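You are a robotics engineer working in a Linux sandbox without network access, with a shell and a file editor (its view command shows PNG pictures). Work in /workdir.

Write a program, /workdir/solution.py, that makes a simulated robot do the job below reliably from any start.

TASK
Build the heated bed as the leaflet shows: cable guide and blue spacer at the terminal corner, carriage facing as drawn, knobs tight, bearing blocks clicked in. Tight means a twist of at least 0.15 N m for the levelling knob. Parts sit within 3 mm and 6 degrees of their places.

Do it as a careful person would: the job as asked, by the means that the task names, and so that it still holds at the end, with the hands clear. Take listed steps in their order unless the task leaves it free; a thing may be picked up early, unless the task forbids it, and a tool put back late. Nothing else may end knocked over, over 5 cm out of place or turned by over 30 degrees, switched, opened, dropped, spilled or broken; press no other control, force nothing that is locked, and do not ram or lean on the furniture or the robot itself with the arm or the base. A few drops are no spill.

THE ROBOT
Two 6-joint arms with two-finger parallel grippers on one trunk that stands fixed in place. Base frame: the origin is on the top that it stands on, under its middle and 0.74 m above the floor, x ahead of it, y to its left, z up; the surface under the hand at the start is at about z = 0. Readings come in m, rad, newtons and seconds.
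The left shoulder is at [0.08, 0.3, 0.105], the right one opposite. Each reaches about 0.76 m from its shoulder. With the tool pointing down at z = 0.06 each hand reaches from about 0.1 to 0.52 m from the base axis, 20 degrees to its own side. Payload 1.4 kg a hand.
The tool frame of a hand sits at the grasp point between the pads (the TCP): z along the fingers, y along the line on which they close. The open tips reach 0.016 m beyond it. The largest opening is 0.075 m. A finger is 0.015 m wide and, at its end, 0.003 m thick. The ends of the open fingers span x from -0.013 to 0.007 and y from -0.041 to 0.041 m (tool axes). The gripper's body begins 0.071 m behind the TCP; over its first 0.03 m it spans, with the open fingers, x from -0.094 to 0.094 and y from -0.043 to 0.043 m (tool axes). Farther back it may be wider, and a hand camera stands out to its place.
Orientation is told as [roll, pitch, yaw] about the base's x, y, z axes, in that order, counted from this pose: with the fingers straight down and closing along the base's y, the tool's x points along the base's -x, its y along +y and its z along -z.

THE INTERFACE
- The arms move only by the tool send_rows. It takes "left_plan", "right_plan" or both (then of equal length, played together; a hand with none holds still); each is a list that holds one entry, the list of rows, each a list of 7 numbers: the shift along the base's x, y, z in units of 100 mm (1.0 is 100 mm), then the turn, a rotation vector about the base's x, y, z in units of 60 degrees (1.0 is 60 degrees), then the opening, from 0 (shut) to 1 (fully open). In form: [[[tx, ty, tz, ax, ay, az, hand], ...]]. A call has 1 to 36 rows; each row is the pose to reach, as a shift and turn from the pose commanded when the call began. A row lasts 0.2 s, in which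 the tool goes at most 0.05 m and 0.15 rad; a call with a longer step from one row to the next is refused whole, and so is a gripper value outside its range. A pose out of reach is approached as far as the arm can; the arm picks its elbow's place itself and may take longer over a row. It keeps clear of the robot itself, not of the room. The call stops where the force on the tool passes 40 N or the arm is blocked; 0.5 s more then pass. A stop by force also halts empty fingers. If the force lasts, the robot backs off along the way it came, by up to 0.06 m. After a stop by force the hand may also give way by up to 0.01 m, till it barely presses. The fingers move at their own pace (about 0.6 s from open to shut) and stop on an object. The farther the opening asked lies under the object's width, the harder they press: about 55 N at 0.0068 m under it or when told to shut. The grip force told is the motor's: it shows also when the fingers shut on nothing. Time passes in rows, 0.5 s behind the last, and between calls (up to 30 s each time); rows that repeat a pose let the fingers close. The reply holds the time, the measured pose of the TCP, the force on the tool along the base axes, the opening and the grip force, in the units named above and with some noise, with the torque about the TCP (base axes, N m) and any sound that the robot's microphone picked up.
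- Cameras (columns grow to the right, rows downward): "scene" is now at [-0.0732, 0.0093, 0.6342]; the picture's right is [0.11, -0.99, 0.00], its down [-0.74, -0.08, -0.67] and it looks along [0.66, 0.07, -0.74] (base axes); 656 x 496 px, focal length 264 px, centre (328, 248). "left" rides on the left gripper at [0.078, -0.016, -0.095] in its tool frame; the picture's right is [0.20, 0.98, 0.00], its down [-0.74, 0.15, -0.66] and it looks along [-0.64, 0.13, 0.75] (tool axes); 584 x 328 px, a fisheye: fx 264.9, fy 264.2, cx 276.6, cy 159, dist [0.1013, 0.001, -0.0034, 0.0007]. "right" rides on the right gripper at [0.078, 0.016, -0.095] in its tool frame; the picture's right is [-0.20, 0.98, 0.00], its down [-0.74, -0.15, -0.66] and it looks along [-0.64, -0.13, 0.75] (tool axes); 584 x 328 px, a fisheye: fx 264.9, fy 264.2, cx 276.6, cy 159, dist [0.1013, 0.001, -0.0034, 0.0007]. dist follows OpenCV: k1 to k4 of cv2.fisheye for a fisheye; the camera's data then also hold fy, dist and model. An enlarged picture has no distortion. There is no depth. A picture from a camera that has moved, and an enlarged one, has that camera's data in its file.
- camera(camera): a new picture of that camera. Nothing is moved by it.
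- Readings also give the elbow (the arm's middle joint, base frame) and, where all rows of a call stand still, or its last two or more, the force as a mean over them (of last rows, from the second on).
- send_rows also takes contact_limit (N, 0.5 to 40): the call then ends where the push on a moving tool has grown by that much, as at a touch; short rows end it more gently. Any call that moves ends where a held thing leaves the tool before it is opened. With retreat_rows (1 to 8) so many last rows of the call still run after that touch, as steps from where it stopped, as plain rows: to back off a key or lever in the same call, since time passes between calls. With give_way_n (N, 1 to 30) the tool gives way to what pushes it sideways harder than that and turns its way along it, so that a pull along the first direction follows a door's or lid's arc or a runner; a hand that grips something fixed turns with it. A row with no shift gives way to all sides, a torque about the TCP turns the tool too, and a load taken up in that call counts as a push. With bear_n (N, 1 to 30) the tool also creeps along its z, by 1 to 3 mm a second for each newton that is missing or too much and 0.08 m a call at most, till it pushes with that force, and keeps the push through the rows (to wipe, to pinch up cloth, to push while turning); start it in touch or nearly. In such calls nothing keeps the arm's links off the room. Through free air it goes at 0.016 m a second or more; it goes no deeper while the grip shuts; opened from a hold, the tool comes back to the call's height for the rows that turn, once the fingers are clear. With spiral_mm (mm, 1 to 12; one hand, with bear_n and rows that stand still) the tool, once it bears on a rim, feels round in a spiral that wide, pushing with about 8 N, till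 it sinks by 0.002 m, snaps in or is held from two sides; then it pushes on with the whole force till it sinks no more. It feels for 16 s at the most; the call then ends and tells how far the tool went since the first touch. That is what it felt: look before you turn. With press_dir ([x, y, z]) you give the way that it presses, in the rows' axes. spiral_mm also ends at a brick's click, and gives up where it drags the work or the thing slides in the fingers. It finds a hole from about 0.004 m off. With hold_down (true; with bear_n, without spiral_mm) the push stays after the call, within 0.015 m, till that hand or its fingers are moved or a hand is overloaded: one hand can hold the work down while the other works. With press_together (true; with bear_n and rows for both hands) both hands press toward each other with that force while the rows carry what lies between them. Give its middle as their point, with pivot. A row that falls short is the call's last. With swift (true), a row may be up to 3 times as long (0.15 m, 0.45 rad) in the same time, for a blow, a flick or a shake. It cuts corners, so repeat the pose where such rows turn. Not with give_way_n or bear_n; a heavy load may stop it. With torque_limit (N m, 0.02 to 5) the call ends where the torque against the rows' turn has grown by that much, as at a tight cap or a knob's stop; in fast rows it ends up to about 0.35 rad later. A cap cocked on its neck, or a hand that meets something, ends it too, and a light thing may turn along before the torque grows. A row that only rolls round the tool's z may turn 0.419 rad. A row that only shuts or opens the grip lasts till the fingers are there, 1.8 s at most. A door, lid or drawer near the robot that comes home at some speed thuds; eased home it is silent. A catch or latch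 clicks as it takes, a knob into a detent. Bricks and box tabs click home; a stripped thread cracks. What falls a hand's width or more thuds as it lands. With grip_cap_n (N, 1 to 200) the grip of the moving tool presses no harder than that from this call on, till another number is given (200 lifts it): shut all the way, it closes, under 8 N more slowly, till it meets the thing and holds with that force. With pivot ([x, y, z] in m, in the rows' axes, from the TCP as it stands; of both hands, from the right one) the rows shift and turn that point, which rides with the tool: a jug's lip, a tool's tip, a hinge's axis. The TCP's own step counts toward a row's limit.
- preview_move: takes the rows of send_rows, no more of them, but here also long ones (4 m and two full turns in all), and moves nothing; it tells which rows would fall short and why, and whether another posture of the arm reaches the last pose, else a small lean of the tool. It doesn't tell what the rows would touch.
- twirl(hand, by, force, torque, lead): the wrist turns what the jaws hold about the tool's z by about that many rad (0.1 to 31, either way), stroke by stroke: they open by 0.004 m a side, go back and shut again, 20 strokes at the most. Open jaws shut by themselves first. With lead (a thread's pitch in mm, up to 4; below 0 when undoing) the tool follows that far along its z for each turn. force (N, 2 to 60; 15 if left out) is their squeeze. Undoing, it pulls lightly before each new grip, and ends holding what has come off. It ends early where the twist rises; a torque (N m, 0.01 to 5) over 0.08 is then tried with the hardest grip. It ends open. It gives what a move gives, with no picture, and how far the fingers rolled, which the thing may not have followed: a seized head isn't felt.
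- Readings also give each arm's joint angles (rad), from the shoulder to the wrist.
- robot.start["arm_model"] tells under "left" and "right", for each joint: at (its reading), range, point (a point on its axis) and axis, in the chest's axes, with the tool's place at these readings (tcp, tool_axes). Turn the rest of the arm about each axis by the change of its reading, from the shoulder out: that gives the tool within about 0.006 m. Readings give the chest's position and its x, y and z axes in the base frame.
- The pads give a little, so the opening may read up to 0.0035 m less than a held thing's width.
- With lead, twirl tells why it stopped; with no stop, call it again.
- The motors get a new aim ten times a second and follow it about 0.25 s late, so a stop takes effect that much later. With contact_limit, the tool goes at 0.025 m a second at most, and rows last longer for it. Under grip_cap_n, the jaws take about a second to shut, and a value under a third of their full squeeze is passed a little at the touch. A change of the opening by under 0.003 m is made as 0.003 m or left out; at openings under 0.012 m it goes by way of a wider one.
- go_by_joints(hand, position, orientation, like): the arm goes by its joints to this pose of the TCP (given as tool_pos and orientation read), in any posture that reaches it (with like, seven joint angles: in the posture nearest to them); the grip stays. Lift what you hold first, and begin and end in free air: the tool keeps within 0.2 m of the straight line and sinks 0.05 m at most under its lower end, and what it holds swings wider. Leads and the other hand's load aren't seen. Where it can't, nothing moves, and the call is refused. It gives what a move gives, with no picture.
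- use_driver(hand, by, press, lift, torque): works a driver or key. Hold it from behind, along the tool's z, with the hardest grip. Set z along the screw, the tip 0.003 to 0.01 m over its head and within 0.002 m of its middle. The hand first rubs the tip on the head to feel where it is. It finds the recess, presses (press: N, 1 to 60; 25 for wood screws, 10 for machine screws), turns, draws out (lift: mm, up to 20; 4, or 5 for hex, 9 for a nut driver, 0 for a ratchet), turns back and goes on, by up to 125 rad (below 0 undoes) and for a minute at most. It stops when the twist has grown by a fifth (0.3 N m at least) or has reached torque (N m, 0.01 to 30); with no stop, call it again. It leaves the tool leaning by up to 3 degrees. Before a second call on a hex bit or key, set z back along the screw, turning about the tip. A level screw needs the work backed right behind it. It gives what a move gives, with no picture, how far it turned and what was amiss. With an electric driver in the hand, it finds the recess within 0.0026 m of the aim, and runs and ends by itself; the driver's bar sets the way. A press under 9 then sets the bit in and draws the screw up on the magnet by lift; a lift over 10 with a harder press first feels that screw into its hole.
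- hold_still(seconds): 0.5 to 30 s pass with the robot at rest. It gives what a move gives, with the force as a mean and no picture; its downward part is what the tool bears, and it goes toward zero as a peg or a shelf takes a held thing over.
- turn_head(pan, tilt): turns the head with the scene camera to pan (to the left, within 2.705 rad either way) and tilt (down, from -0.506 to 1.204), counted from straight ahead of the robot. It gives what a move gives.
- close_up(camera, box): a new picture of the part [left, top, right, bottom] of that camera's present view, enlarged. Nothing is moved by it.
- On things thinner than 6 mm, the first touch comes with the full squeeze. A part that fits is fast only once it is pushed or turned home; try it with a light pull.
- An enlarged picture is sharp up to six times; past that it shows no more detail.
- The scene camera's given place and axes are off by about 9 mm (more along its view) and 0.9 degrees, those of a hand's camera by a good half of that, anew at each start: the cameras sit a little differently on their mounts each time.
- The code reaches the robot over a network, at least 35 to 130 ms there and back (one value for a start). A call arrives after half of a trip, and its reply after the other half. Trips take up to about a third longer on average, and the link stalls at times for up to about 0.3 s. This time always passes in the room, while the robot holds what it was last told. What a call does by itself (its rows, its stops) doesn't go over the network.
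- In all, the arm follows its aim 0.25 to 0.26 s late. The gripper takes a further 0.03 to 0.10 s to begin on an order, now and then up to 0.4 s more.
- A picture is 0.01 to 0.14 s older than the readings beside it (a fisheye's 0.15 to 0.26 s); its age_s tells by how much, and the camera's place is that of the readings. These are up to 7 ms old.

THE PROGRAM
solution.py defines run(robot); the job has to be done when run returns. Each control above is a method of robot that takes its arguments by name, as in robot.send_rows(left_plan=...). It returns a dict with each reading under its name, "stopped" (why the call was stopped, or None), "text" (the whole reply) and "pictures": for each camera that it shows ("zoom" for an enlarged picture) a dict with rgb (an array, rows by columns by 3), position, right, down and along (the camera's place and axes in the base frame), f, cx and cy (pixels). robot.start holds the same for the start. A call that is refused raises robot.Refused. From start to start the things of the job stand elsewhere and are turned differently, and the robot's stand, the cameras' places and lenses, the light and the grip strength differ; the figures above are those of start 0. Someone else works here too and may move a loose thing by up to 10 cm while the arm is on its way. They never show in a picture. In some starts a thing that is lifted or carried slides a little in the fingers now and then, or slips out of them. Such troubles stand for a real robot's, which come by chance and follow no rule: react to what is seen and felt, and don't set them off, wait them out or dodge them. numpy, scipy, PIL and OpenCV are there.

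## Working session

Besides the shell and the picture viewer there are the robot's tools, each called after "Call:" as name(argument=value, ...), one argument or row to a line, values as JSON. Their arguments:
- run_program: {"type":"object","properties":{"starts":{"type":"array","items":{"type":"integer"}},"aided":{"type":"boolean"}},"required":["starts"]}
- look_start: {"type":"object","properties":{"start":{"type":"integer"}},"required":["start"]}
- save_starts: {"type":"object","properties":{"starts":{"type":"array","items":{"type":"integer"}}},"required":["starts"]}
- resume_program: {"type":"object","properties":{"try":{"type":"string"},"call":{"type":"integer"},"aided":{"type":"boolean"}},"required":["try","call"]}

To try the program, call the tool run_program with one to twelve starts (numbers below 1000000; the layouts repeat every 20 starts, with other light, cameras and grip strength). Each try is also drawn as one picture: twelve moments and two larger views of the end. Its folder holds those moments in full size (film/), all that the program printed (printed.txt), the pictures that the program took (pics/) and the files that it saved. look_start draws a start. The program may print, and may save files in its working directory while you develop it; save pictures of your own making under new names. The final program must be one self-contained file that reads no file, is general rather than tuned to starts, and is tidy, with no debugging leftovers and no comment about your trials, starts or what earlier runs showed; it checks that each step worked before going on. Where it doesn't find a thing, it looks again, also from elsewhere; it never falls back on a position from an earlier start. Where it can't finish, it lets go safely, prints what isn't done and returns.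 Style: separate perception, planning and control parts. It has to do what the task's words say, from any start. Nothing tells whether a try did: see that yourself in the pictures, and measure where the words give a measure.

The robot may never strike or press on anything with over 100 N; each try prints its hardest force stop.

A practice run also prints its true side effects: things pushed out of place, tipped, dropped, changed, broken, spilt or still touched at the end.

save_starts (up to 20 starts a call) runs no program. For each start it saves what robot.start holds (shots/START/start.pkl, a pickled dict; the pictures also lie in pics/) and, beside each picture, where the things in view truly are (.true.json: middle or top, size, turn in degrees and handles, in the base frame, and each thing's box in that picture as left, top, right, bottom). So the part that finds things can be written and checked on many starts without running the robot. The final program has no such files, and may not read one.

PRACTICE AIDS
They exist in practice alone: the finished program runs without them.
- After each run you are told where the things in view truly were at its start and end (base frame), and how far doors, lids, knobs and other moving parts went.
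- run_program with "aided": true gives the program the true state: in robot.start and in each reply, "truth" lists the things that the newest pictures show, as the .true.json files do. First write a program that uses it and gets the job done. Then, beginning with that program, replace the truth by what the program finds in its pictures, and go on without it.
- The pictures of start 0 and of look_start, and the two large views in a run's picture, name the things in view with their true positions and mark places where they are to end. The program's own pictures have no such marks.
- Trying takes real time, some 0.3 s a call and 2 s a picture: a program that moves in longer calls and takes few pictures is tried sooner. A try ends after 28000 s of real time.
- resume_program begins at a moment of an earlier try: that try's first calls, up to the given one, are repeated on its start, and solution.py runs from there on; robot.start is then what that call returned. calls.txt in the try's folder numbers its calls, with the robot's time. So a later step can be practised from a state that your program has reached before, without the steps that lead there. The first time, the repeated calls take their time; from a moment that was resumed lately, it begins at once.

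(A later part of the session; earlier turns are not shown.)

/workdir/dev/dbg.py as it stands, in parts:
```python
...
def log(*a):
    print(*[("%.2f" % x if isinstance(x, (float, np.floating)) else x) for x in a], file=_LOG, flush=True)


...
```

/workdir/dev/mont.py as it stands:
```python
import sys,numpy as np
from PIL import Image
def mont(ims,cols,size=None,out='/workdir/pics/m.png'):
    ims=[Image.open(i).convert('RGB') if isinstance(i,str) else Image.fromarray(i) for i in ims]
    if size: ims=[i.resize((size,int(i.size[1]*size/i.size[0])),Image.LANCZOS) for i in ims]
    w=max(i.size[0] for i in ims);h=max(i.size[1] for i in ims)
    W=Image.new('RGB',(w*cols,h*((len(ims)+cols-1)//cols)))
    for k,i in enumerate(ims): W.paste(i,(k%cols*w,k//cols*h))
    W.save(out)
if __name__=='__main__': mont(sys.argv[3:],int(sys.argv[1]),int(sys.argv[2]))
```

```bash
cd /workdir && grep -n "leg \|TROUBLE\|preview" runs/062_start234/log.txt | sed -n 1,60p | cut -c1-260
```

```text
48:      preview [175.0 -84.3 13.7 | -120.0 172.0] every row is in reach
50:      preview [176.7 -81.4 13.7 | 60.0 172.0] every row is in reach
51:leg cable guide right -90 8.00 [316.3 -154.3 0.0 | 120.0 0.0] relay [189.3 -67.6 0.0 | 150.0 0.0] 0.94 0.95
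84:      preview [178.4 -79.8 13.7 | 60.7 172.0] every row is in reach
85:leg cable guide left 90 8.00 [190.8 -65.9 0.0 | 150.7 0.0]  [268.8 149.1 4.0 | -15.8 0.0] 0.78 -0.15
93:      preview [179.5 -80.6 13.7 | 61.0 172.0] every row is in reach
147:      preview [130.4 -275.0 12.7 | 150.0 156.0] every row is in reach
148:      preview [187.3 -77.0 12.7 | 150.0 156.0] every row is in reach
149:      preview [180.8 -71.9 12.7 | 105.0 172.0] every row is in reach
150:leg blue spacer right 0 -24.00 [128.2 -270.2 0.0 | 0.0 0.0] relay [185.0 -75.0 0.0 | -30.0 0.0] -0.65 -0.11
152:TROUBLE install the right hand was stopped: the arm fell short 
157:      preview [130.1 -266.2 12.7 | 150.0 156.0] every row is in reach
159:TROUBLE install the right hand was stopped: the arm fell short 
164:      preview [130.2 -266.3 12.7 | 150.0 156.0] every row is in reach
166:TROUBLE install the right hand was stopped: the arm fell short 
178:      preview [131.6 -267.1 12.7 | 150.0 156.0] every row is in reach
179:      preview [129.8 -259.8 13.4 | 45.0 130.0] every row is in reach
180:      preview [187.3 -77.0 12.7 | 150.0 156.0] every row is in reach
181:      preview [180.8 -71.9 12.7 | 105.0 172.0] every row is in reach
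182:leg blue spacer right 0 -24.00 [129.2 -261.9 0.0 | 0.0 0.0] relay [185.0 -75.0 0.0 | -30.0 0.0] -0.96 -0.11
184:TROUBLE install the right hand was stopped: the arm fell short 
189:      preview [130.9 -269.7 12.0 | 135.0 145.0] right hand would fall short: row 4 (row 4: the arm would meet the robot's body; short by 0.006 m and 0.017 rad; another posture of the arm reaches the
190:      preview [130.9 -264.9 12.7 | 165.0 156.0] every row is in reach
192:      preview [128.4 -259.3 13.4 | 45.0 130.0] every row is in reach
193:      preview [187.3 -77.0 12.7 | 150.0 156.0] every row is in reach
194:      preview [180.8 -71.9 12.7 | 105.0 172.0] every row is in reach
195:leg blue spacer right 0 -24.00 [127.8 -261.4 0.0 | 0.0 0.0] relay [185.0 -75.0 0.0 | -30.0 0.0] -1.40 -0.11
197:TROUBLE install the right hand was stopped: the arm fell short 
208:      preview [132.4 -270.1 12.0 | 135.0 145.0] right hand would fall short: row 4 (row 4: the arm would meet the robot's body; short by 0.005 m and 0.017 rad; another posture of the arm reaches the
209:      preview [134.1 -259.0 12.0 | -150.0 145.0] right hand would fall short: row 5, 6 (row 5: the arm would meet the robot's body; short by 0.021 m and 0.0 rad; no clear posture reaches the last pos
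210:      preview [132.7 -257.1 12.0 | -135.0 145.0] right hand would fall short: row 4, 5, 6 (row 4: the arm would meet the robot's body; short by 0.008 m and 0.017 rad; no clear posture reaches the las
211:      preview [131.7 -267.0 12.7 | 150.0 156.0] every row is in reach
212:      preview [130.0 -259.7 13.4 | 45.0 130.0] every row is in reach
213:      preview [187.3 -77.0 12.7 | 150.0 156.0] every row is in reach
214:      preview [180.8 -71.9 12.7 | 105.0 172.0] every row is in reach
215:leg blue spacer right 0 -24.00 [129.3 -261.8 0.0 | 0.0 0.0] relay [185.0 -75.0 0.0 | -30.0 0.0] -1.96 -0.11
217:TROUBLE install the right hand was stopped: the arm fell short 
222:      preview [130.6 -269.6 12.0 | 135.0 145.0] right hand would fall short: row 4 (row 4: the arm would meet the robot's body; short by 0.008 m and 0.017 rad; another posture of the arm reaches the
223:      preview [132.4 -258.4 12.0 | -150.0 145.0] right hand would fall short: row 4, 5, 6 (row 4: the arm would meet the robot's body; short by 0.004 m and 0.017 rad; no clear posture reaches the las
224:      preview [130.7 -264.8 12.7 | 165.0 156.0] every row is in reach
226:      preview [128.2 -259.2 13.4 | 45.0 130.0] every row is in reach
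227:      preview [187.3 -77.0 12.7 | 150.0 156.0] every row is in reach
228:      preview [180.8 -71.9 12.7 | 105.0 172.0] every row is in reach
229:leg blue spacer right 0 -24.00 [127.5 -261.2 0.0 | 0.0 0.0] relay [185.0 -75.0 0.0 | -30.0 0.0] -2.42 -0.11
231:TROUBLE install the right hand was stopped: the arm fell short 
243:      preview [132.4 -270.1 12.0 | 135.0 145.0] right hand would fall short: row 4 (row 4: the arm would meet the robot's body; short by 0.005 m and 0.017 rad; another posture of the arm reaches the
244:      preview [134.1 -259.0 12.0 | -150.0 145.0] right hand would fall short: row 4, 5, 6 (row 4: the arm would meet the robot's body; short by 0.004 m and 0.017 rad; no clear posture reaches the las
245:      preview [132.6 -257.1 12.0 | -135.0 145.0] right hand would fall short: row 4, 5, 6 (row 4: the arm would meet the robot's body; short by 0.01 m and 0.017 rad; no clear posture reaches the last
246:      preview [131.7 -267.0 12.7 | 150.0 156.0] every row is in reach
247:      preview [129.9 -259.7 13.4 | 45.0 130.0] every row is in reach
248:      preview [187.3 -77.0 12.7 | 150.0 156.0] every row is in reach
249:      preview [180.8 -71.9 12.7 | 105.0 172.0] every row is in reach
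250:leg blue spacer right 0 -24.00 [129.3 -261.8 0.0 | 0.0 0.0] relay [185.0 -75.0 0.0 | -30.0 0.0] -2.96 -0.11
252:TROUBLE install the right hand was stopped: the arm fell short 
257:      preview [130.9 -269.7 12.0 | 135.0 145.0] right hand would fall short: row 4 (row 4: the arm would meet the robot's body; short by 0.005 m and 0.017 rad; another posture of the arm reaches the
258:      preview [132.6 -258.6 12.0 | -150.0 145.0] right hand would fall short: row 4, 5, 6 (row 4: the arm would meet the robot's body; short by 0.005 m and 0.017 rad; no clear posture reaches the las
259:      preview [127.7 -266.7 14.5 | 135.0 145.0] right hand would fall short: row 4, 5, 6 (row 4: the arm would meet the robot's body; short by 0.011 m and 0.017 rad; another posture of the arm reach
260:      preview [130.9 -265.0 12.7 | 165.0 156.0] every row is in reach
262:      preview [128.4 -259.3 13.4 | 45.0 130.0] every row is in reach
263:      preview [187.3 -77.0 12.7 | 150.0 156.0] every row is in reach
```

```bash
cd /workdir && for s in 233 235; do echo == $s; grep -n "threaded\|STALL\|TROUBLE\|^[0-9. ]*leg\|centred" runs/062_start$s/log.txt | cut -c1-170 | awk '/orange spacer 3/{f=1} f' | head -50; done
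```

```text
== 233
236:leg orange spacer 3 right 0 15.00 [376.3 -164.0 0.0 | 0.0 0.0]  [246.9 123.8 4.0 | 61.2 0.0] 0.84 0.02
267:  centred [ -0.91  -0.62 -31.96]
292:  threaded orange spacer 3 1.60 [ 0.46 -0.36 -0.51 -0.91  2.34 -0.07]
293:  STALL [ -0.56  -1.75 -28.02]
302:  centred [  0.18  -0.06 -32.95]
310:  STALL [  0.31  -0.02 -28.57]
324:  centred [ -0.96  -0.61 -34.06]
338:  STALL [ -1.15  -1.32 -29.91]
351:  centred [ -0.42  -0.32 -32.93]
365:  STALL [ -1.35  -1.01 -29.42]
378:  centred [  0.04  -1.59 -33.95]
397:  STALL [  0.08  -1.2  -28.22]
410:  centred [ -0.75   0.38 -33.4 ]
419:  STALL [ -1.52  -0.   -29.62]
432:  centred [ -0.3   -2.06 -33.99]
449:  STALL [ -0.32  -1.03 -29.07]
459:  centred [ -0.1   -0.   -31.76]
469:  STALL [ -1.24  -1.35 -29.96]
471:TROUBLE install the orange spacer 3 does not go on 
493:leg orange spacer 3 right 0 15.00 [384.7 -176.6 0.0 | 0.0 0.0]  [246.2 124.1 4.0 | 76.3 0.0] 0.85 0.00
526:  centred [ -1.57   1.83 -30.59]
538:  STALL [ -0.73  -1.27 -28.15]
550:  centred [ -0.25   0.04 -32.38]
565:  STALL [  0.2   -0.66 -28.47]
573:  centred [  0.01   0.26 -31.61]
584:  threaded orange spacer 3 1.60 [ 0.26  0.4  -3.74 -0.27  1.48 -0.01]
591:  threaded orange spacer 3 3.50 [ 0.35  0.05 -6.98 -0.18  1.84  0.06]
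608:leg orange spacer 1 right 0 15.00 [452.8 -184.9 0.0 | 0.0 0.0]  [420.2 -42.0 4.0 | 31.1 0.0] 0.87 0.23
637:  centred [ -0.35   0.08 -31.27]
643:  threaded orange spacer 1 1.60 [-0.48  0.09 -1.73 -0.3   0.01 -0.25]
649:  threaded orange spacer 1 3.50 [-0.91 -0.06 -5.68 -0.2  -0.06  0.22]
664:leg orange spacer 2 right 0 8.00 [328.5 -215.5 0.0 | 0.0 0.0]  [248.4 -43.7 4.0 | 61.1 0.0] 0.94 0.30
689:  centred [ -0.11   0.28 -32.61]
696:  STALL [ -0.58  -1.22 -29.42]
709:  centred [ -1.72  -0.25 -32.85]
718:  STALL [ -0.51  -0.74 -29.09]
731:  centred [  0.61  -0.23 -33.67]
741:  STALL [ -0.51  -1.41 -29.25]
754:  centred [ -0.97   0.48 -33.41]
762:  STALL [ -0.11  -0.12 -29.4 ]
775:  centred [ -1.62  -1.18 -34.16]
781:  STALL [ -0.72  -1.43 -31.15]
789:  centred [ -0.11   0.23 -32.86]
794:  STALL [  0.01   0.15 -29.52]
807:  centred [  0.37  -0.65 -31.84]
816:  threaded orange spacer 2 1.60 [-0.99  0.34 -3.12 -0.18 -0.18  0.2 ]
823:  threaded orange spacer 2 3.50 [-1.04 -0.12 -6.83 -0.23 -0.2  -0.28]
845:leg carriage left 90 8.00 [408.0 348.0 0.0 | 15.0 0.0]  [332.4 41.1 22.0 | -89.0 0.0] 0.63 0.81
851:leg carriage left 90 8.00 [409.8 346.3 0.0 | -165.2 0.0]  [332.4 41.1 22.0 | -89.0 0.0] 0.66 0.81
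883:  centred [  0.16  -0.21 -14.55   0.11  -0.21 -14.38   0.11  -0.16 -14.59   0.16  -0.16 -14.76]
== 235
353:leg orange spacer 3 right 0 28.00 [371.8 -154.4 -0.0 | 0.0 0.0]  [495.2 19.0 4.0 | 35.0 0.0] 0.52 -0.19
384:  centred [  1.76   0.51 -30.24]
396:  threaded orange spacer 3 1.60 [ 0.52 -0.   -0.47 -0.59  1.13  0.2 ]
397:  STALL [ -0.54  -0.57 -27.95]
410:  centred [ -1.03  -0.57 -32.76]
437:  STALL [ -2.09  -1.54 -28.54]
450:  centred [ -0.6   -1.19 -31.92]
461:  STALL [ -1.01  -0.66 -29.  ]
474:  centred [ -2.62  -1.76 -33.67]
506:  STALL [ -0.4   -0.59 -30.25]
520:  centred [ -1.42  -1.6  -35.2 ]
539:  STALL [ -0.92  -1.2  -29.62]
550:  centred [ -0.16  -0.15 -31.16]
568:  STALL [ -1.58  -1.13 -29.69]
585:  centred [  0.68   0.43 -31.5 ]
625:  threaded orange spacer 3 1.60 [-3.78  3.31  1.52 -0.94 -1.01 -1.34]
626:  STALL [ -1.23  -0.91 -28.54]
639:  centred [ -1.66  -1.08 -33.51]
657:  STALL [ -0.58  -0.74 -28.42]
660:TROUBLE install the orange spacer 3 does not go on 
679:leg orange spacer 3 left 0 28.00 [352.7 -152.6 0.0 | 0.0 0.0]  [493.3 19.1 4.0 | -25.3 0.0] 0.39 -0.12
709:  centred [  0.04   0.03 -31.1 ]
716:  threaded orange spacer 3 1.60 [-0.49 -0.69 -3.51  0.69  0.53  0.06]
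722:  threaded orange spacer 3 3.50 [-0.16 -0.17 -7.36  0.98  0.88  0.18]
746:leg carriage left -90 8.00 [380.0 408.0 0.0 | 75.0 0.0]  [424.5 117.8 22.0 | 79.7 0.0] 0.83 0.90
750:leg carriage left -90 8.00 [381.1 409.2 0.0 | 165.0 0.0]  [424.5 117.8 22.0 | 79.7 0.0] 0.77 0.90
785:  centred [ -0.67   0.61 -12.52  -0.71   0.62 -12.3   -0.7    0.66 -12.96  -0.66   0.65 -13.17]
805:leg knob 2 right 0 8.00 [412.0 -223.5 0.0 | 0.0 0.0] relay [310.0 -50.0 0.0 | 60.0 0.0] 0.90 0.91
837:leg knob 2 left 0 8.00 [311.5 -48.1 0.0 | 59.9 0.0]  [356.5 216.3 25.0 | -40.1 0.0] 0.93 0.87
864:  centred [ -0.09   0.3  -12.98]
876:  threaded knob 2 2.25 [ 0.11  0.44 -3.7   0.15  0.69  0.31]
1003:leg knob 3 right 0 15.00 [513.6 -110.2 0.0 | 0.0 0.0] relay [385.0 -50.0 0.0 | 30.0 0.0] 0.77 0.83
1032:leg knob 3 left 0 15.00 [385.5 -50.4 0.0 | 29.0 0.0]  [525.0 186.1 25.0 | 18.9 0.0] 0.73 0.53
1065:  centred [ -0.13   0.38 -11.04]
1075:  threaded knob 3 2.25 [ 0.68 -0.02 -4.05  0.2   0.37  0.21]
1202:leg knob 1 right 0 8.00 [471.9 -300.1 0.0 | 0.0 0.0]  [329.0 58.7 25.0 | 17.5 0.0] 0.75 0.68
1238:  centred [ 1.66  1.82 -8.29]
1243:  STALL [ 1.33  1.31 -7.09]
1256:  centred [  0.24   0.22 -11.12]
1265:  threaded knob 1 2.25 [ 0.46 -0.29 -4.36 -0.21  0.59  0.18]
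1388:leg knob 4 right 0 8.00 [470.9 -356.9 0.0 | 15.0 0.0] relay [385.0 -100.0 0.0 | 30.0 0.0] 0.92 0.93
1422:leg knob 4 left 0 28.00 [385.4 -101.1 0.0 | 29.7 0.0]  [493.7 20.6 25.0 | -42.9 0.0] 0.50 0.49
1451:  centred [ -0.18   0.28 -10.19]
1463:  threaded knob 4 2.25 [ 1.41  0.31 -4.08 -0.11 -0.15  0.03]
1668:leg bearing block 3 left 90 28.00 [463.6 -86.8 -0.0 | 15.0 0.0]  [439.8 155.9 25.0 | -102.7 0.0] -0.26 -0.25
1706:  centred [-0.19  0.15 -8.35]
1713:  STALL [-0.23  0.27 -4.96]
1729:  centred [ 1.29 -0.11 -8.22]
1738:  STALL [-2.55  0.82 -6.89]
1755:  centred [-0.32 -0.88 -7.72]
```

```bash
cd /workdir && cat > dev/t40.py <<'EOF'
import sys,re,glob,collections,numpy as np
np.set_printoptions(precision=1,suppress=True,linewidth=200)
P=((0, 0), (0, 0), (-1, 0), (1, 0), (0, -1), (0, 1), (-2, 0), (2, 0))
ev=[]
for r in sys.argv[1:]:
  for d in sorted(glob.glob('runs/%s*'%r)):
    cur=None
    for l in open(d+'/log.txt'):
        m=re.match(r'leg (.*?) (left|right) (\S+) (\S+) \[.*?\] (relay)? ?\[(\S+) (\S+) \S+ \| (\S+)',l)
        if m:
            cur=dict(run=d[5:],name=m[1],hand=m[2],yaw=float(m[3]),tilt=float(m[4]),xy=(float(m[6]),float(m[7])),head=float(m[8])+float(m[3]),tries=[]);ev.append(cur);continue
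        if cur is None: continue
        if l.startswith('  centred'): cur['tries'].append([np.array(re.findall(r'-?[\d.]+',l),float)[:3],None])
        if l.startswith('  STALL'): cur['tries'][-1][1]=np.array(re.findall(r'-?[\d.]+',l),float)[:3]
ev=[e for e in ev if e['tries']]
for kind in ('guide','blue','orange','carriage','knob','block'):
    es=[e for e in ev if kind in e['name']]
    c=collections.Counter(len(e['tries']) if e['tries'][-1][1] is None else -1 for e in es)
    print(kind,len(es),sorted(c.items()))
for e in ev:
    if len(e['tries'])>=4 and 'spacer' in e['name']:
        foot=np.array([80,300 if e['hand']=='left' else -300]);v=np.array(e['xy'])-foot
        print(e['run'],e['name'],e['hand'],'tilt',e['tilt'],'reach %.0f swing %.0f head %.0f'%(np.hypot(*v),np.degrees(np.arctan2(v[1],v[0])),e['head']),len(e['tries']),'fail' if e['tries'][-1][1] is not None else P[len(e['tries'])-1] if len(e['tries'])<9 else '')
EOF
python3 dev/t40.py 056 058 059 062; cat src/10_models.py | sed -n 1,140p
```

```text
guide 49 [(-1, 1), (1, 38), (2, 7), (3, 2), (4, 1)]
blue 48 [(1, 35), (2, 9), (3, 2), (4, 1), (6, 1)]
orange 150 [(-1, 4), (1, 107), (2, 20), (3, 9), (4, 1), (5, 3), (6, 1), (7, 4), (8, 1)]
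carriage 48 [(1, 47), (2, 1)]
knob 189 [(-1, 1), (1, 145), (2, 33), (3, 6), (4, 2), (5, 1), (6, 1)]
block 133 [(1, 123), (2, 4), (3, 6)]
056_start205 blue spacer left tilt 22.0 reach 179 swing -17 head 74 6 (0, 1)
056_start210 orange spacer 2 right tilt 8.0 reach 380 swing 49 head 55 8 fail
056_start210 orange spacer 2 right tilt 8.0 reach 378 swing 48 head 40 7 (-2, 0)
056_start211 orange spacer 1 right tilt 8.0 reach 350 swing 21 head 16 5 (0, -1)
058_start215 orange spacer 3 right tilt 28.0 reach 495 swing 38 head 35 4 (1, 0)
058_start217 orange spacer 1 right tilt 22.0 reach 472 swing 49 head 54 7 (-2, 0)
058_start249 orange spacer 1 right tilt 28.0 reach 482 swing 35 head 25 8 fail
059_start269 orange spacer 3 right tilt 22.0 reach 469 swing 63 head 55 5 (0, -1)
059_start289 orange spacer 1 right tilt 28.0 reach 484 swing 36 head 25 8 (2, 0)
062_start233 orange spacer 3 right tilt 15.0 reach 455 swing 69 head 61 8 fail
062_start233 orange spacer 2 right tilt 8.0 reach 307 swing 57 head 61 7 (-2, 0)
062_start235 orange spacer 3 right tilt 28.0 reach 524 swing 38 head 35 8 fail
062_start237 orange spacer 1 right tilt 22.0 reach 468 swing 50 head 40 7 (-2, 0)
062_start239 orange spacer 2 right tilt 8.0 reach 357 swing 36 head 38 6 (0, 1)
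062_start240 blue spacer left tilt 15.0 reach 382 swing -23 head -7 4 (1, 0)
062_start240 orange spacer 3 left tilt 15.0 reach 223 swing -35 head -38 5 (0, -1)


# ----------------------------------------------------------------------------
# Models
# ----------------------------------------------------------------------------

def paint(hue, spread, saturation, sheen=None):
    """A test that gives 1 for colours of this hue (in degrees) and saturation, else 0.

    A bright face that mirrors the light is paler; for it, the saturation sheen is enough.
    """
    def likeness(rgb):
        red, green, blue = rgb[..., 0], rgb[..., 1], rgb[..., 2]
        top = np.maximum(np.maximum(red, green), blue)
        chroma = top - np.minimum(np.minimum(red, green), blue)
        strength = chroma / (top + 4)
        angle = np.arctan2(3 ** 0.5 * (green - blue), 2 * red - green - blue) / DEG
        strong = ramp(strength, saturation - 0.07, saturation + 0.07) * ramp(chroma, 5, 10)
        if sheen:
            strong = np.maximum(strong, ramp(strength, sheen - 0.03, sheen + 0.03) * ramp(top, 80, 110))
        return strong * ramp(spread - abs(wrap(angle - hue, 360)), -3, 3)
    return likeness


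RED, ORANGE, YELLOW = paint(-2, 13, 0.33, 0.13), paint(17, 11, 0.47, 0.24), paint(46, 14, 0.52)
GREEN, BLUE = paint(133, 51, 0.3, 0.12), paint(222, 25, 0.47, 0.2)


def warmth(rgb):
    return (rgb[..., 0] - rgb[..., 2]) / (rgb.max(-1) + 4)


def brightening(inner, outer):
    return np.log((outer.mean(-1) + 8) / (inner.mean(-1) + 8))


def darker(inner, outer):
    return ramp(brightening(inner, outer), 0.2, 0.6)


def black_inside(inner, outer):
    return darker(inner, outer) * ramp(inner.mean(-1), 85, 65)


def black_on_table(inner, outer):
    return black_inside(inner, outer) * ramp(warmth(outer), 0.05, 0.12)


def grey_on_black(inner, outer):
    return black_inside(outer, inner) * ramp(warmth(inner), 0.2, 0.12)


def grey_on_other(inner, outer):
    on_table = ramp(warmth(outer) - warmth(inner), 0.08, 0.18) * ramp(inner.mean(-1), 35, 55)
    return np.maximum(on_table, grey_on_black(inner, outer))


def stripe(inner, outer):
    return ramp(brightening(outer, inner), 0.04, 0.12) * ramp(inner.mean(-1), 95, 75)


class Shape:
    """A kind of part: its exact and rough solids, its colour and the turn after which it looks the same."""

    def __init__(self, name, solids, rough, colour=None, period=2 * np.pi, hole=None, fillers=()):
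        self.name, self.colour, self.period, self.hole = name, colour, period, hole
        self.solids, self.rough, self.fillers = solids, rough, list(fillers)
        self.corners = np.vstack([solid.corners for solid in self.solids])
        self.hull = Solid(self.corners)
        self.centre = (self.corners.min(0) + self.corners.max(0)) / 2
        self.height = self.corners[:, 2].max()
        self.radius = np.linalg.norm(self.corners - self.centre, axis=1).max()
        self.upright, self.rest = self, np.eye(4)

    def step(self, eye, f):
        """The spacing of edge samples that comes to some four pixels."""
        return 4 * np.linalg.norm(eye - self.centre) / f

    def outline(self, eye, f, reach):
        """The edges seen from the eye, in groups of samples, colour test and weight."""
        def leaves(inner, outer):
            return self.colour(inner) * (1 - self.colour(outer))

        step = self.step(eye, f)
        rim = silhouette(self.solids, eye, step, self.fillers)
        # Seen at a grazing angle, a top face may shine too pale for its colour to be told.
        grazing = eye[2] - self.height < 0.4 * np.linalg.norm(eye[:2])
        groups = [(rim[rim[:, 2] < self.height - MM] if grazing else rim, leaves, 1.0)]
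        if self.hole and reach < self.hole[0] * 4 / step and eye[2] > self.hole[1]:
            radius, height, test = self.hole
            groups.append((unhidden(circle_edges(height * UP, radius, step), self.solids[1:], eye, -MM), test, 0.5))
        return groups


STUD_PITCH, STUD_TOP, BED_TOP = 85 * MM, 34 * MM, 4 * MM
STUDS = np.array([(-1, 1, 0), (1, 1, 0), (1, -1, 0), (-1, -1, 0)]) * STUD_PITCH
POCKETS = np.array([(-36, 24, 3), (-36, -24, 3), (36, 0, 3)]) * MM
POCKET_DEPTH = 6 * MM


class Bed(Shape):
    """The bed as it lies; the first stud is the one at the terminal corner."""

    def __init__(self):
        self.studs = [cylinder(2.5, 4, 34, 0.9, stud[:2] / MM, 12) for stud in STUDS]
        self.raised = [box(-62, 62, -62, 62, 4, 9.5), box(-63, -29, 92, 111, 4, 16)]
        body = [box(-110, 110, -110, 110, 0, 4)] + self.raised
        super().__init__("heated bed", body + self.studs, body + [box(-2.5, 2.5, -2.5, 2.5, 4, 34).moved(pose(stud))
                                                                  for stud in STUDS])
        step = 2.5 * MM
        self.decal = np.vstack(rectangle_edges(*np.array([-108, 108, -108, 108, 4]) * MM, step, 3 * MM))
        self.pad = np.vstack(rectangle_edges(*np.array([-62, 62, -62, 62, 7]) * MM, 2 * step, 4 * MM))
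        sides = rectangle_edges(*np.array([-97.2, -72.9, 72.9, 108, 4]) * MM, step / 2, 2 * MM)
        self.patch = np.vstack([sides[0], sides[1], sides[3]])
        lines = [(2.537 + 5.21 * k + 1.32 * side, side) for k in range(-20, 20) for side in (-1, 1)]
        stripes = np.vstack([line_edges((-0.1, y * MM, BED_TOP), (0.1, y * MM, BED_TOP), (0, side, 0), 8 * MM)
                             for y, side in lines])
        x, y = stripes[:, 0] / MM, stripes[:, 1] / MM
        printed = ((abs(x) < 57) & (abs(y) > 84)) | ((x < -70) & (y > 70))
        self.stripes = stripes[~printed & (np.maximum(abs(x), abs(y)) > 66)]

    def outline(self, eye, f, reach):
        def flat(edges):
            return unhidden(edges, self.raised + self.studs, eye, MM)

        groups = [(flat(self.decal), black_on_table if reach > 8 else black_inside, 1.0)]
        if reach > 5:
            return groups + [(self.pad, grey_on_black, 0.5)]
        sights = self.stripes[:, :3] - eye
        widths = 2.6 * MM * f * np.hypot(sights[:, 0], sights[:, 2]) / (sights ** 2).sum(1)
        shafts = np.vstack([stud.rim(eye, 1.5 * MM) for stud in self.studs])
        shafts = shafts[(abs(shafts[:, 5]) > 0.99) & (np.linalg.norm(shafts[:, :3] - eye, axis=1) < f * 0.5 * MM)]
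        return groups + [(flat(self.patch), grey_on_black, 1.0), (shafts, grey_on_black, 0.5),
                         (flat(self.stripes[widths > reach + 1]), stripe, 0.5)]


class Carriage(Shape):
    def __init__(self):
        self.plate = [box(-54.45, 54.45, -49.5, 49.5, 0, 3)]
        for stud in STUDS:
```

```bash
cd /workdir && sed -n 236,311p runs/062_start233/log.txt | cut -c1-210
```

```text
leg orange spacer 3 right 0 15.00 [376.3 -164.0 0.0 | 0.0 0.0]  [246.9 123.8 4.0 | 61.2 0.0] 0.84 0.02
   .203 t236.0 l n16 lag[-0.3 -0.3  0.2  0.9 -0.7 -0.6] at[134.9 506.9 150.1] y70.2 F[2.2 2.9 1.6] w22.4/0 Tz0.09   
   .204 t239.8 r n15 lag[-0.   0.6 -0.5 -1.  -0.5 -0.4] at[ 372.1 -164.7   79. ] y30.3 F[-5.4 -2.2 -1.5] w30.0/0 Tz-0.07   
   .205 t240.8 r n2 lag[-0.2  0.9  0.2 -0.6  0.2  0.3] at[ 373.7 -167.    64.3] y29.9 F[-0.3  0.4  2.6] w30.0/0 Tz0.02   
  parts d081 [('kn', '[351.4 -273.7 0.0 | 15.0 0.0]'), ('kn', '[441.6 -131.4 0.0 | 0.0 0.0]'), ('be', '[534.8 -220.2 -0.0 | 15.0 0.0]'), ('be', '[515.1 -95.5 -0.0 | 45.0 0.0]'), ('be', '[587.6 -322.4 -0.0 | 165
  fit orange spacer ['d082'] [381.4 -167.0 0.0 | 0.0 0.0] -> [382.2 -166.8 -1.5 | 0.0 0.1] 1.00 202 [0.06 0.02 0.08]
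   .209 t243.3 r n2 lag[-0.1  0.7  0.1 -0.3 -0.4 -0.3] at[ 379.9 -169.8   38.9] y29.7 F[2.1 1.3 1.6] w30.0/0 Tz-0.01   
   .210 t244.1 r n1 lag[ 0.2  0.7  0.2 -0.4 -0.4 -0.2] at[ 379.5 -169.5   30.7] y29.9 F[ 0.7 -0.1  1.9] w30.0/0 Tz-0.01   
   .211 t244.8 r n1 lag[ 0.1  0.5  0.5 -0.6 -0.2  0.2] at[ 379.8 -167.7   22.8] y30.0 F[ 0.3 -0.5  2.4] w30.0/0 Tz0.01   
   .212 t245.6 r n1 lag[ 0.  -0.5  0.3 -0.4  0.5 -0.1] at[ 378.7 -168.3   21.1] y30.3 F[3.5 2.1 1. ] w30.0/0 Tz-0.04   
  fit orange spacer ['d083'] [382.2 -166.8 -1.5 | 30.0 0.0] -> [382.3 -166.6 -0.7 | 30.0 0.1] 0.95 258 [0.06 0.01 0.04]
   .215 t248.2 r n1 lag[ 0.1 -0.7  0.3 -0.2  0.3 -0. ] at[ 379.3 -168.    20.3] y30.4 F[ 1.5  0.1 -0.2] w15.1/6 Tz0.00 {'grip_cap_n': 4}  
   .216 t248.9 r n1 lag[ 0.2 -0.8 -0.9  0.7  0.3 -0.1] at[ 378.4 -168.4   37. ] y30.4 F[-0.2  0.  -3. ] w15.1/5 Tz0.02   
CHECKPOINT held orange spacer 3 calls 216 time 248.90 real 320
   .217 t251.8 r n11 lag[-0.1  0.5 -0.6  0.6  0.2  0.1] at[245.1 121.2  80.1] y61.4 F[ -3.9 -11.3  -4.1] w15.1/6 Tz0.07   
   .218 t252.8 r n2 lag[-0.4 -1.1 -0.3 -0.2 -0.5 -0.2] at[245.4 120.1  63.3] y61.8 F[ 1.6  4.8 -0.1] w15.1/6 Tz-0.06   
  fit orange spacer ['d084'] [247.6 124.4 42.6 | 61.4 0.2] -> [247.3 124.1 41.8 | 61.4 0.6] 0.95 95 [0.09 0.05 0.07]
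  in tool [2.2 0.0 21.1 | -179.6 164.9] -> [2.8 0.1 21.7 | -179.6 164.5] [-0.38  0.11 -0.77  0.13  0.39 -0.  ]
  fit heated bed ['d085'] [333.6 40.6 0.0 | -88.8 0.0] -> [333.4 42.0 1.7 | -88.9 0.4] 0.99 319 [0.23 0.1  0.18]
  fit heated bed ['d086', 'd087'] [333.4 42.0 1.7 | -88.9 0.4] -> [333.5 41.9 1.7 | -88.9 0.3] 1.00 605 [0.06 0.04 0.09]
   .222 t255.0 r n2 lag[ 0.1 -1.1  0.2 -0.4  0.4  0.3] at[246.3 122.8  63.4] y61.5 F[-0.2 -0.3 -1.7] w15.1/6 Tz0.05   
  fit orange spacer ['d088'] [248.0 127.0 42.3 | 61.1 0.8] -> [248.0 127.1 42.3 | 61.1 1.0] 0.92 91 [0.1  0.05 0.08]
  in tool [2.8 0.1 21.7 | -179.6 164.5] -> [2.8 0.3 21.8 | -179.6 164.4] [ 0.04  0.12 -0.02  0.43  0.07  0.  ]
  fit heated bed ['d089'] [333.5 41.9 0.0 | -88.9 0.0] -> [333.2 42.0 1.7 | -88.7 0.4] 1.00 320 [0.23 0.1  0.18]
  fit heated bed ['d090', 'd091'] [333.2 42.0 1.7 | -88.7 0.4] -> [333.3 42.0 1.6 | -88.7 0.3] 1.00 612 [0.05 0.04 0.09]
   .226 t257.0 r n1 lag[ 0.2 -0.8  0.1 -0.1  0.4  0.2] at[247.3 122.7  62.8] y61.4 F[ 4.3 10.4  2.5] w15.1/7 Tz-0.04   
   .227 t257.8 r n1 lag[ 0.2  0.8 -0.1  0.2  0.3  0. ] at[244.5 119.2  60.8] y61.4 F[-0.2 -0.5  0.6] w15.1/6 Tz0.08   
   .228 t258.6 r n1 lag[ 0.2  0.7 -0.9 -0.3 -0.6 -0.4] at[245.1 121.7  60.5] y61.6 F[-2.2 -7.4 -1.9] w15.1/6 Tz-0.01   
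   .229 t259.4 r n1 lag[ 0.2  0.5 -0.4 -0.4 -0.7 -0.4] at[245.7 123.6  61.6] y61.6 F[-1.7 -5.9 -0.5] w15.1/6 Tz-0.02   
   .230 t260.1 r n1 lag[ 0.1 -0.8  0.   0.5 -0.5 -0.2] at[244.3 122.1  62.5] y61.9 F[3.7 8.6 1. ] w15.1/6 Tz-0.04   
   .231 t260.9 r n1 lag[-0.3  0.4  0.  -0.3  0.3  0.2] at[245.8 122.8  59.7] y61.7 F[0.6 3.4 2.3] w15.1/6 Tz0.05   
  centred [ -0.91  -0.62 -31.96]
   .232 t261.7 r n1 lag[ 0.1 -0.7 -0.1 -0.1  0.4  0.2] at[245.5 122.2  58.2] y61.6 F[4.3 9.  2. ] w15.1/6 Tz0.03   
   .233 t262.4 r n1 lag[ 0.1  0.5  0.2 -0.4  0.2  0.1] at[245.7 122.4  57.1] y61.4 F[2.6 6.3 2.5] w15.1/5 Tz0.03   
   .234 t263.2 r n1 lag[ 0.1 -0.6  0.1 -0.3 -0.7 -0.4] at[245.6 122.2  57.3] y61.5 F[2.  2.5 0.7] w15.1/6 Tz-0.02   
   .235 t264.0 r n1 lag[ 0.2  0.7  0.1 -0.3 -0.6 -0.1] at[245.8 122.2  56.6] y61.8 F[2.4 4.9 5.3] w15.1/6 Tz-0.07   
   .236 t264.8 r n1 lag[ 0.2  0.8  0.2 -0.4 -0.6  0.6] at[245.7 122.   56.6] y61.8 F[-0.3 -1.2  3.8] w15.1/6 Tz0.01   
   .237 t265.5 r n1 lag[ 0.2  0.8  0.5 -0.6 -0.8  0.4] at[245.7 122.7  56.6] y61.6 F[ 0.7 -0.8  3. ] w15.1/7 Tz0.00   
   .238 t266.3 r n1 lag[ 0.3  1.   0.5 -0.5 -0.7  0.3] at[245.4 122.2  56.5] y61.6 F[1.2 2.  4.7] w15.1/7 Tz0.05   
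   .239 t267.1 r n1 lag[ 0.3  1.1  0.5 -0.6 -0.7  0.3] at[245.4 122.2  56.5] y61.6 F[3.1 1.2 4.5] w15.1/6 Tz0.06   
   .240 t267.9 r n1 lag[ 0.4  1.2  0.6 -0.6 -0.7  0.3] at[245.5 122.4  56.4] y61.5 F[1.8 2.8 4.9] w15.1/6 Tz0.01   
   .241 t268.6 r n1 lag[ 0.4  1.3  0.7 -0.7 -0.7 -0.4] at[245.2 122.4  56.2] y61.6 F[ 1.1 -0.1  5. ] w15.1/6 Tz-0.06   
   .242 t269.4 r n1 lag[ 0.4  1.4  0.8 -0.7 -0.7 -0.4] at[245.3 122.5  56.2] y61.6 F[0.9 0.9 5.1] w15.1/6 Tz-0.08   
   .243 t270.1 r n1 lag[ 0.4  1.6  0.6 -0.3 -0.7 -0.4] at[245.4 122.9  55.8] y61.6 F[1.7 1.  5.1] w15.1/6 Tz-0.02   
   .244 t270.9 r n1 lag[ 0.4  1.7 -0.9  1.1 -0.8 -0.2] at[245.5 123.1  56. ] y61.8 F[-1.2 -6.4  0.4] w15.1/6 Tz-0.03   
   .245 t271.7 r n1 lag[ 0.4  1.9 -1.   1.3 -0.9  0.3] at[245.4 123.3  56.1] y61.8 F[-0.3 -4.   1.1] w15.1/7 Tz0.03   
   .246 t272.6 r n1 lag[ 0.4  1.5 -0.2  0.7 -0.9  0.4] at[245.5 123.8  56.1] y61.8 F[ 1.9 -0.1  1.9] w15.1/6 Tz0.00   
   .247 t273.4 r n1 lag[ 0.4 -0.5  0.  -0.1 -1.   0.3] at[245.2 123.2  56.9] y61.6 F[5.  9.8 2.2] w15.1/6 Tz-0.06   
   .248 t274.2 r n1 lag[-0.2  0.8 -1.   0.9 -0.4  0. ] at[245.6 122.4  56.1] y61.3 F[-3.9 -8.  -2.8] w15.1/6 Tz0.01   
   .249 t275.0 r n1 lag[ 0.1  0.9 -0.9  0.8  0.4 -0.4] at[246.1 122.1  56.2] y61.5 F[-1.3 -1.7  0.8] w15.1/6 Tz-0.01   
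   .250 t275.8 r n1 lag[ 0.3  1.1 -0.4  1.   0.7  0.1] at[245.6 121.   55.3] y61.5 F[-1.1 -3.1  0.9] w15.1/7 Tz0.05   
   .251 t276.6 r n1 lag[ 0.2  1.1 -0.8 -0.4  0.4  0.2] at[245.2 121.9  55.1] y61.6 F[ -3.5 -10.    0.1] w15.4/9 Tz0.01   
  fit orange spacer ['d092'] [247.0 126.8 34.1 | 61.3 0.6] -> [246.5 125.6 34.7 | 61.3 2.3] 0.92 100 [0.08 0.03 0.06]
  in tool [2.8 0.3 21.8 | -179.6 164.4] -> [3.8 0.1 20.8 | -179.6 161.8] [-1.23 -0.16  0.63 -0.9   2.68  0.  ]
  fit heated bed ['d093'] [333.3 42.0 0.0 | -88.7 0.0] -> [332.8 42.6 1.0 | -88.7 0.3] 0.99 307 [0.23 0.1  0.17]
  fit heated bed ['d094', 'd095'] [332.8 42.6 1.0 | -88.7 0.3] -> [332.9 42.6 0.9 | -88.7 0.3] 0.99 567 [0.05 0.04 0.09]
  threaded orange spacer 3 1.60 [ 0.46 -0.36 -0.51 -0.91  2.34 -0.07]
  STALL [ -0.56  -1.75 -28.02]
   .255 t278.5 r n1 lag[ 0.1  0.6 -1.2  1.   0.4  0.2] at[245.3 123.9  66. ] y61.6 F[-0.9  0.3  0. ] w15.4/8 Tz-0.02   
   .256 t279.5 r n2 lag[-0.3 -0.8 -0.3 -0.1 -0.5 -0.3] at[245.5 121.7  60.8] y61.7 F[2.8 5.8 1. ] w15.4/8 Tz-0.08   
  fit orange spacer ['d096'] [247.2 124.9 40.3 | 61.3 2.4] -> [247.2 124.9 40.2 | 61.3 3.1] 0.91 95 [0.08 0.03 0.06]
  in tool [3.8 0.1 20.8 | -179.6 161.8] -> [3.8 0.1 20.9 | -179.6 161.1] [-0.02 -0.01 -0.06  0.07  0.71  0.  ]
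  fit heated bed ['d097'] [332.9 42.6 0.0 | -88.7 0.0] -> [333.1 41.9 1.9 | -88.9 0.4] 0.99 304 [0.23 0.1  0.17]
  fit heated bed ['d098', 'd099'] [333.1 41.9 1.9 | -88.9 0.4] -> [333.1 41.9 1.8 | -88.9 0.3] 0.99 587 [0.06 0.04 0.09]
   .260 t281.5 r n1 lag[-0.3 -1.   0.3 -0.4 -0.8  0.1] at[247.  123.   61.3] y61.2 F[ 3.9 10.2  1.9] w15.4/8 Tz0.09   
   .261 t282.2 r n1 lag[ 0.1 -0.7 -0.2 -0.  -0.4 -0.2] at[245.  122.3  60.1] y61.6 F[0.6 3.3 0.4] w15.4/8 Tz-0.08   
  centred [  0.18  -0.06 -32.95]
   .262 t283.0 r n1 lag[ 0.1  0.7 -0.2 -0.2  0.3  0.3] at[245.8 122.2  59.1] y61.5 F[-2.  -5.4  0.2] w15.4/8 Tz0.05   
   .263 t283.8 r n1 lag[ 0.1  0.8 -0.  -0.2  0.2  0.1] at[245.7 122.1  58.3] y61.2 F[-1.3 -3.3  0. ] w15.4/8 Tz0.01   
   .264 t284.7 r n1 lag[ 0.2  0.7  0.1 -0.3  0.1 -0.4] at[246.2 122.2  57. ] y61.3 F[0.7 4.3 1.7] w15.4/8 Tz-0.08   
   .265 t285.4 r n1 lag[ 0.1  0.8  0.1 -0.4 -0.4  0.1] at[244.4 122.4  56. ] y61.5 F[1.7 2.5 4.2] w15.4/8 Tz0.04   
   .266 t286.2 r n1 lag[-0.5  0.9  0.2 -0.5  0.6  0.2] at[244.4 122.3  55.6] y61.5 F[-0.8  1.1  3.5] w15.4/8 Tz0.02   
   .267 t287.0 r n1 lag[-0.5  0.9  0.4 -0.8  0.5 -0. ] at[244.4 122.5  55.6] y61.3 F[-0.3  1.6  3.8] w15.4/8 Tz0.09   
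   .268 t287.7 r n1 lag[-0.4  1.1  0.4 -0.8  0.9 -0.7] at[244.9 122.3  55.8] y61.2 F[0.9 5.7 5.7] w15.4/8 Tz-0.03   
  STALL [  0.31  -0.02 -28.57]
   .269 t288.5 r n1 lag[-0.2 -1.  -1.6  0.8  0.6 -0.3] at[245.3 118.5  63.2] y61.3 F[-1.9 -1.4 -3.2] w15.4/7 Tz-0.01   
```

```bash
cd /workdir && python3 dev/mont.py 2 760 runs/062_start233/d088* runs/062_start233/d092* runs/062_start233/d095* runs/062_start233/d096* && ls runs/062_start233/d09[2-6]*
```

```text
runs/062_start233/d092_orange_spacer.jpg
runs/062_start233/d093_heated_bed.jpg
runs/062_start233/d094_heated_bed.jpg
runs/062_start233/d095_heated_bed.jpg
runs/062_start233/d096_orange_spacer.jpg
```

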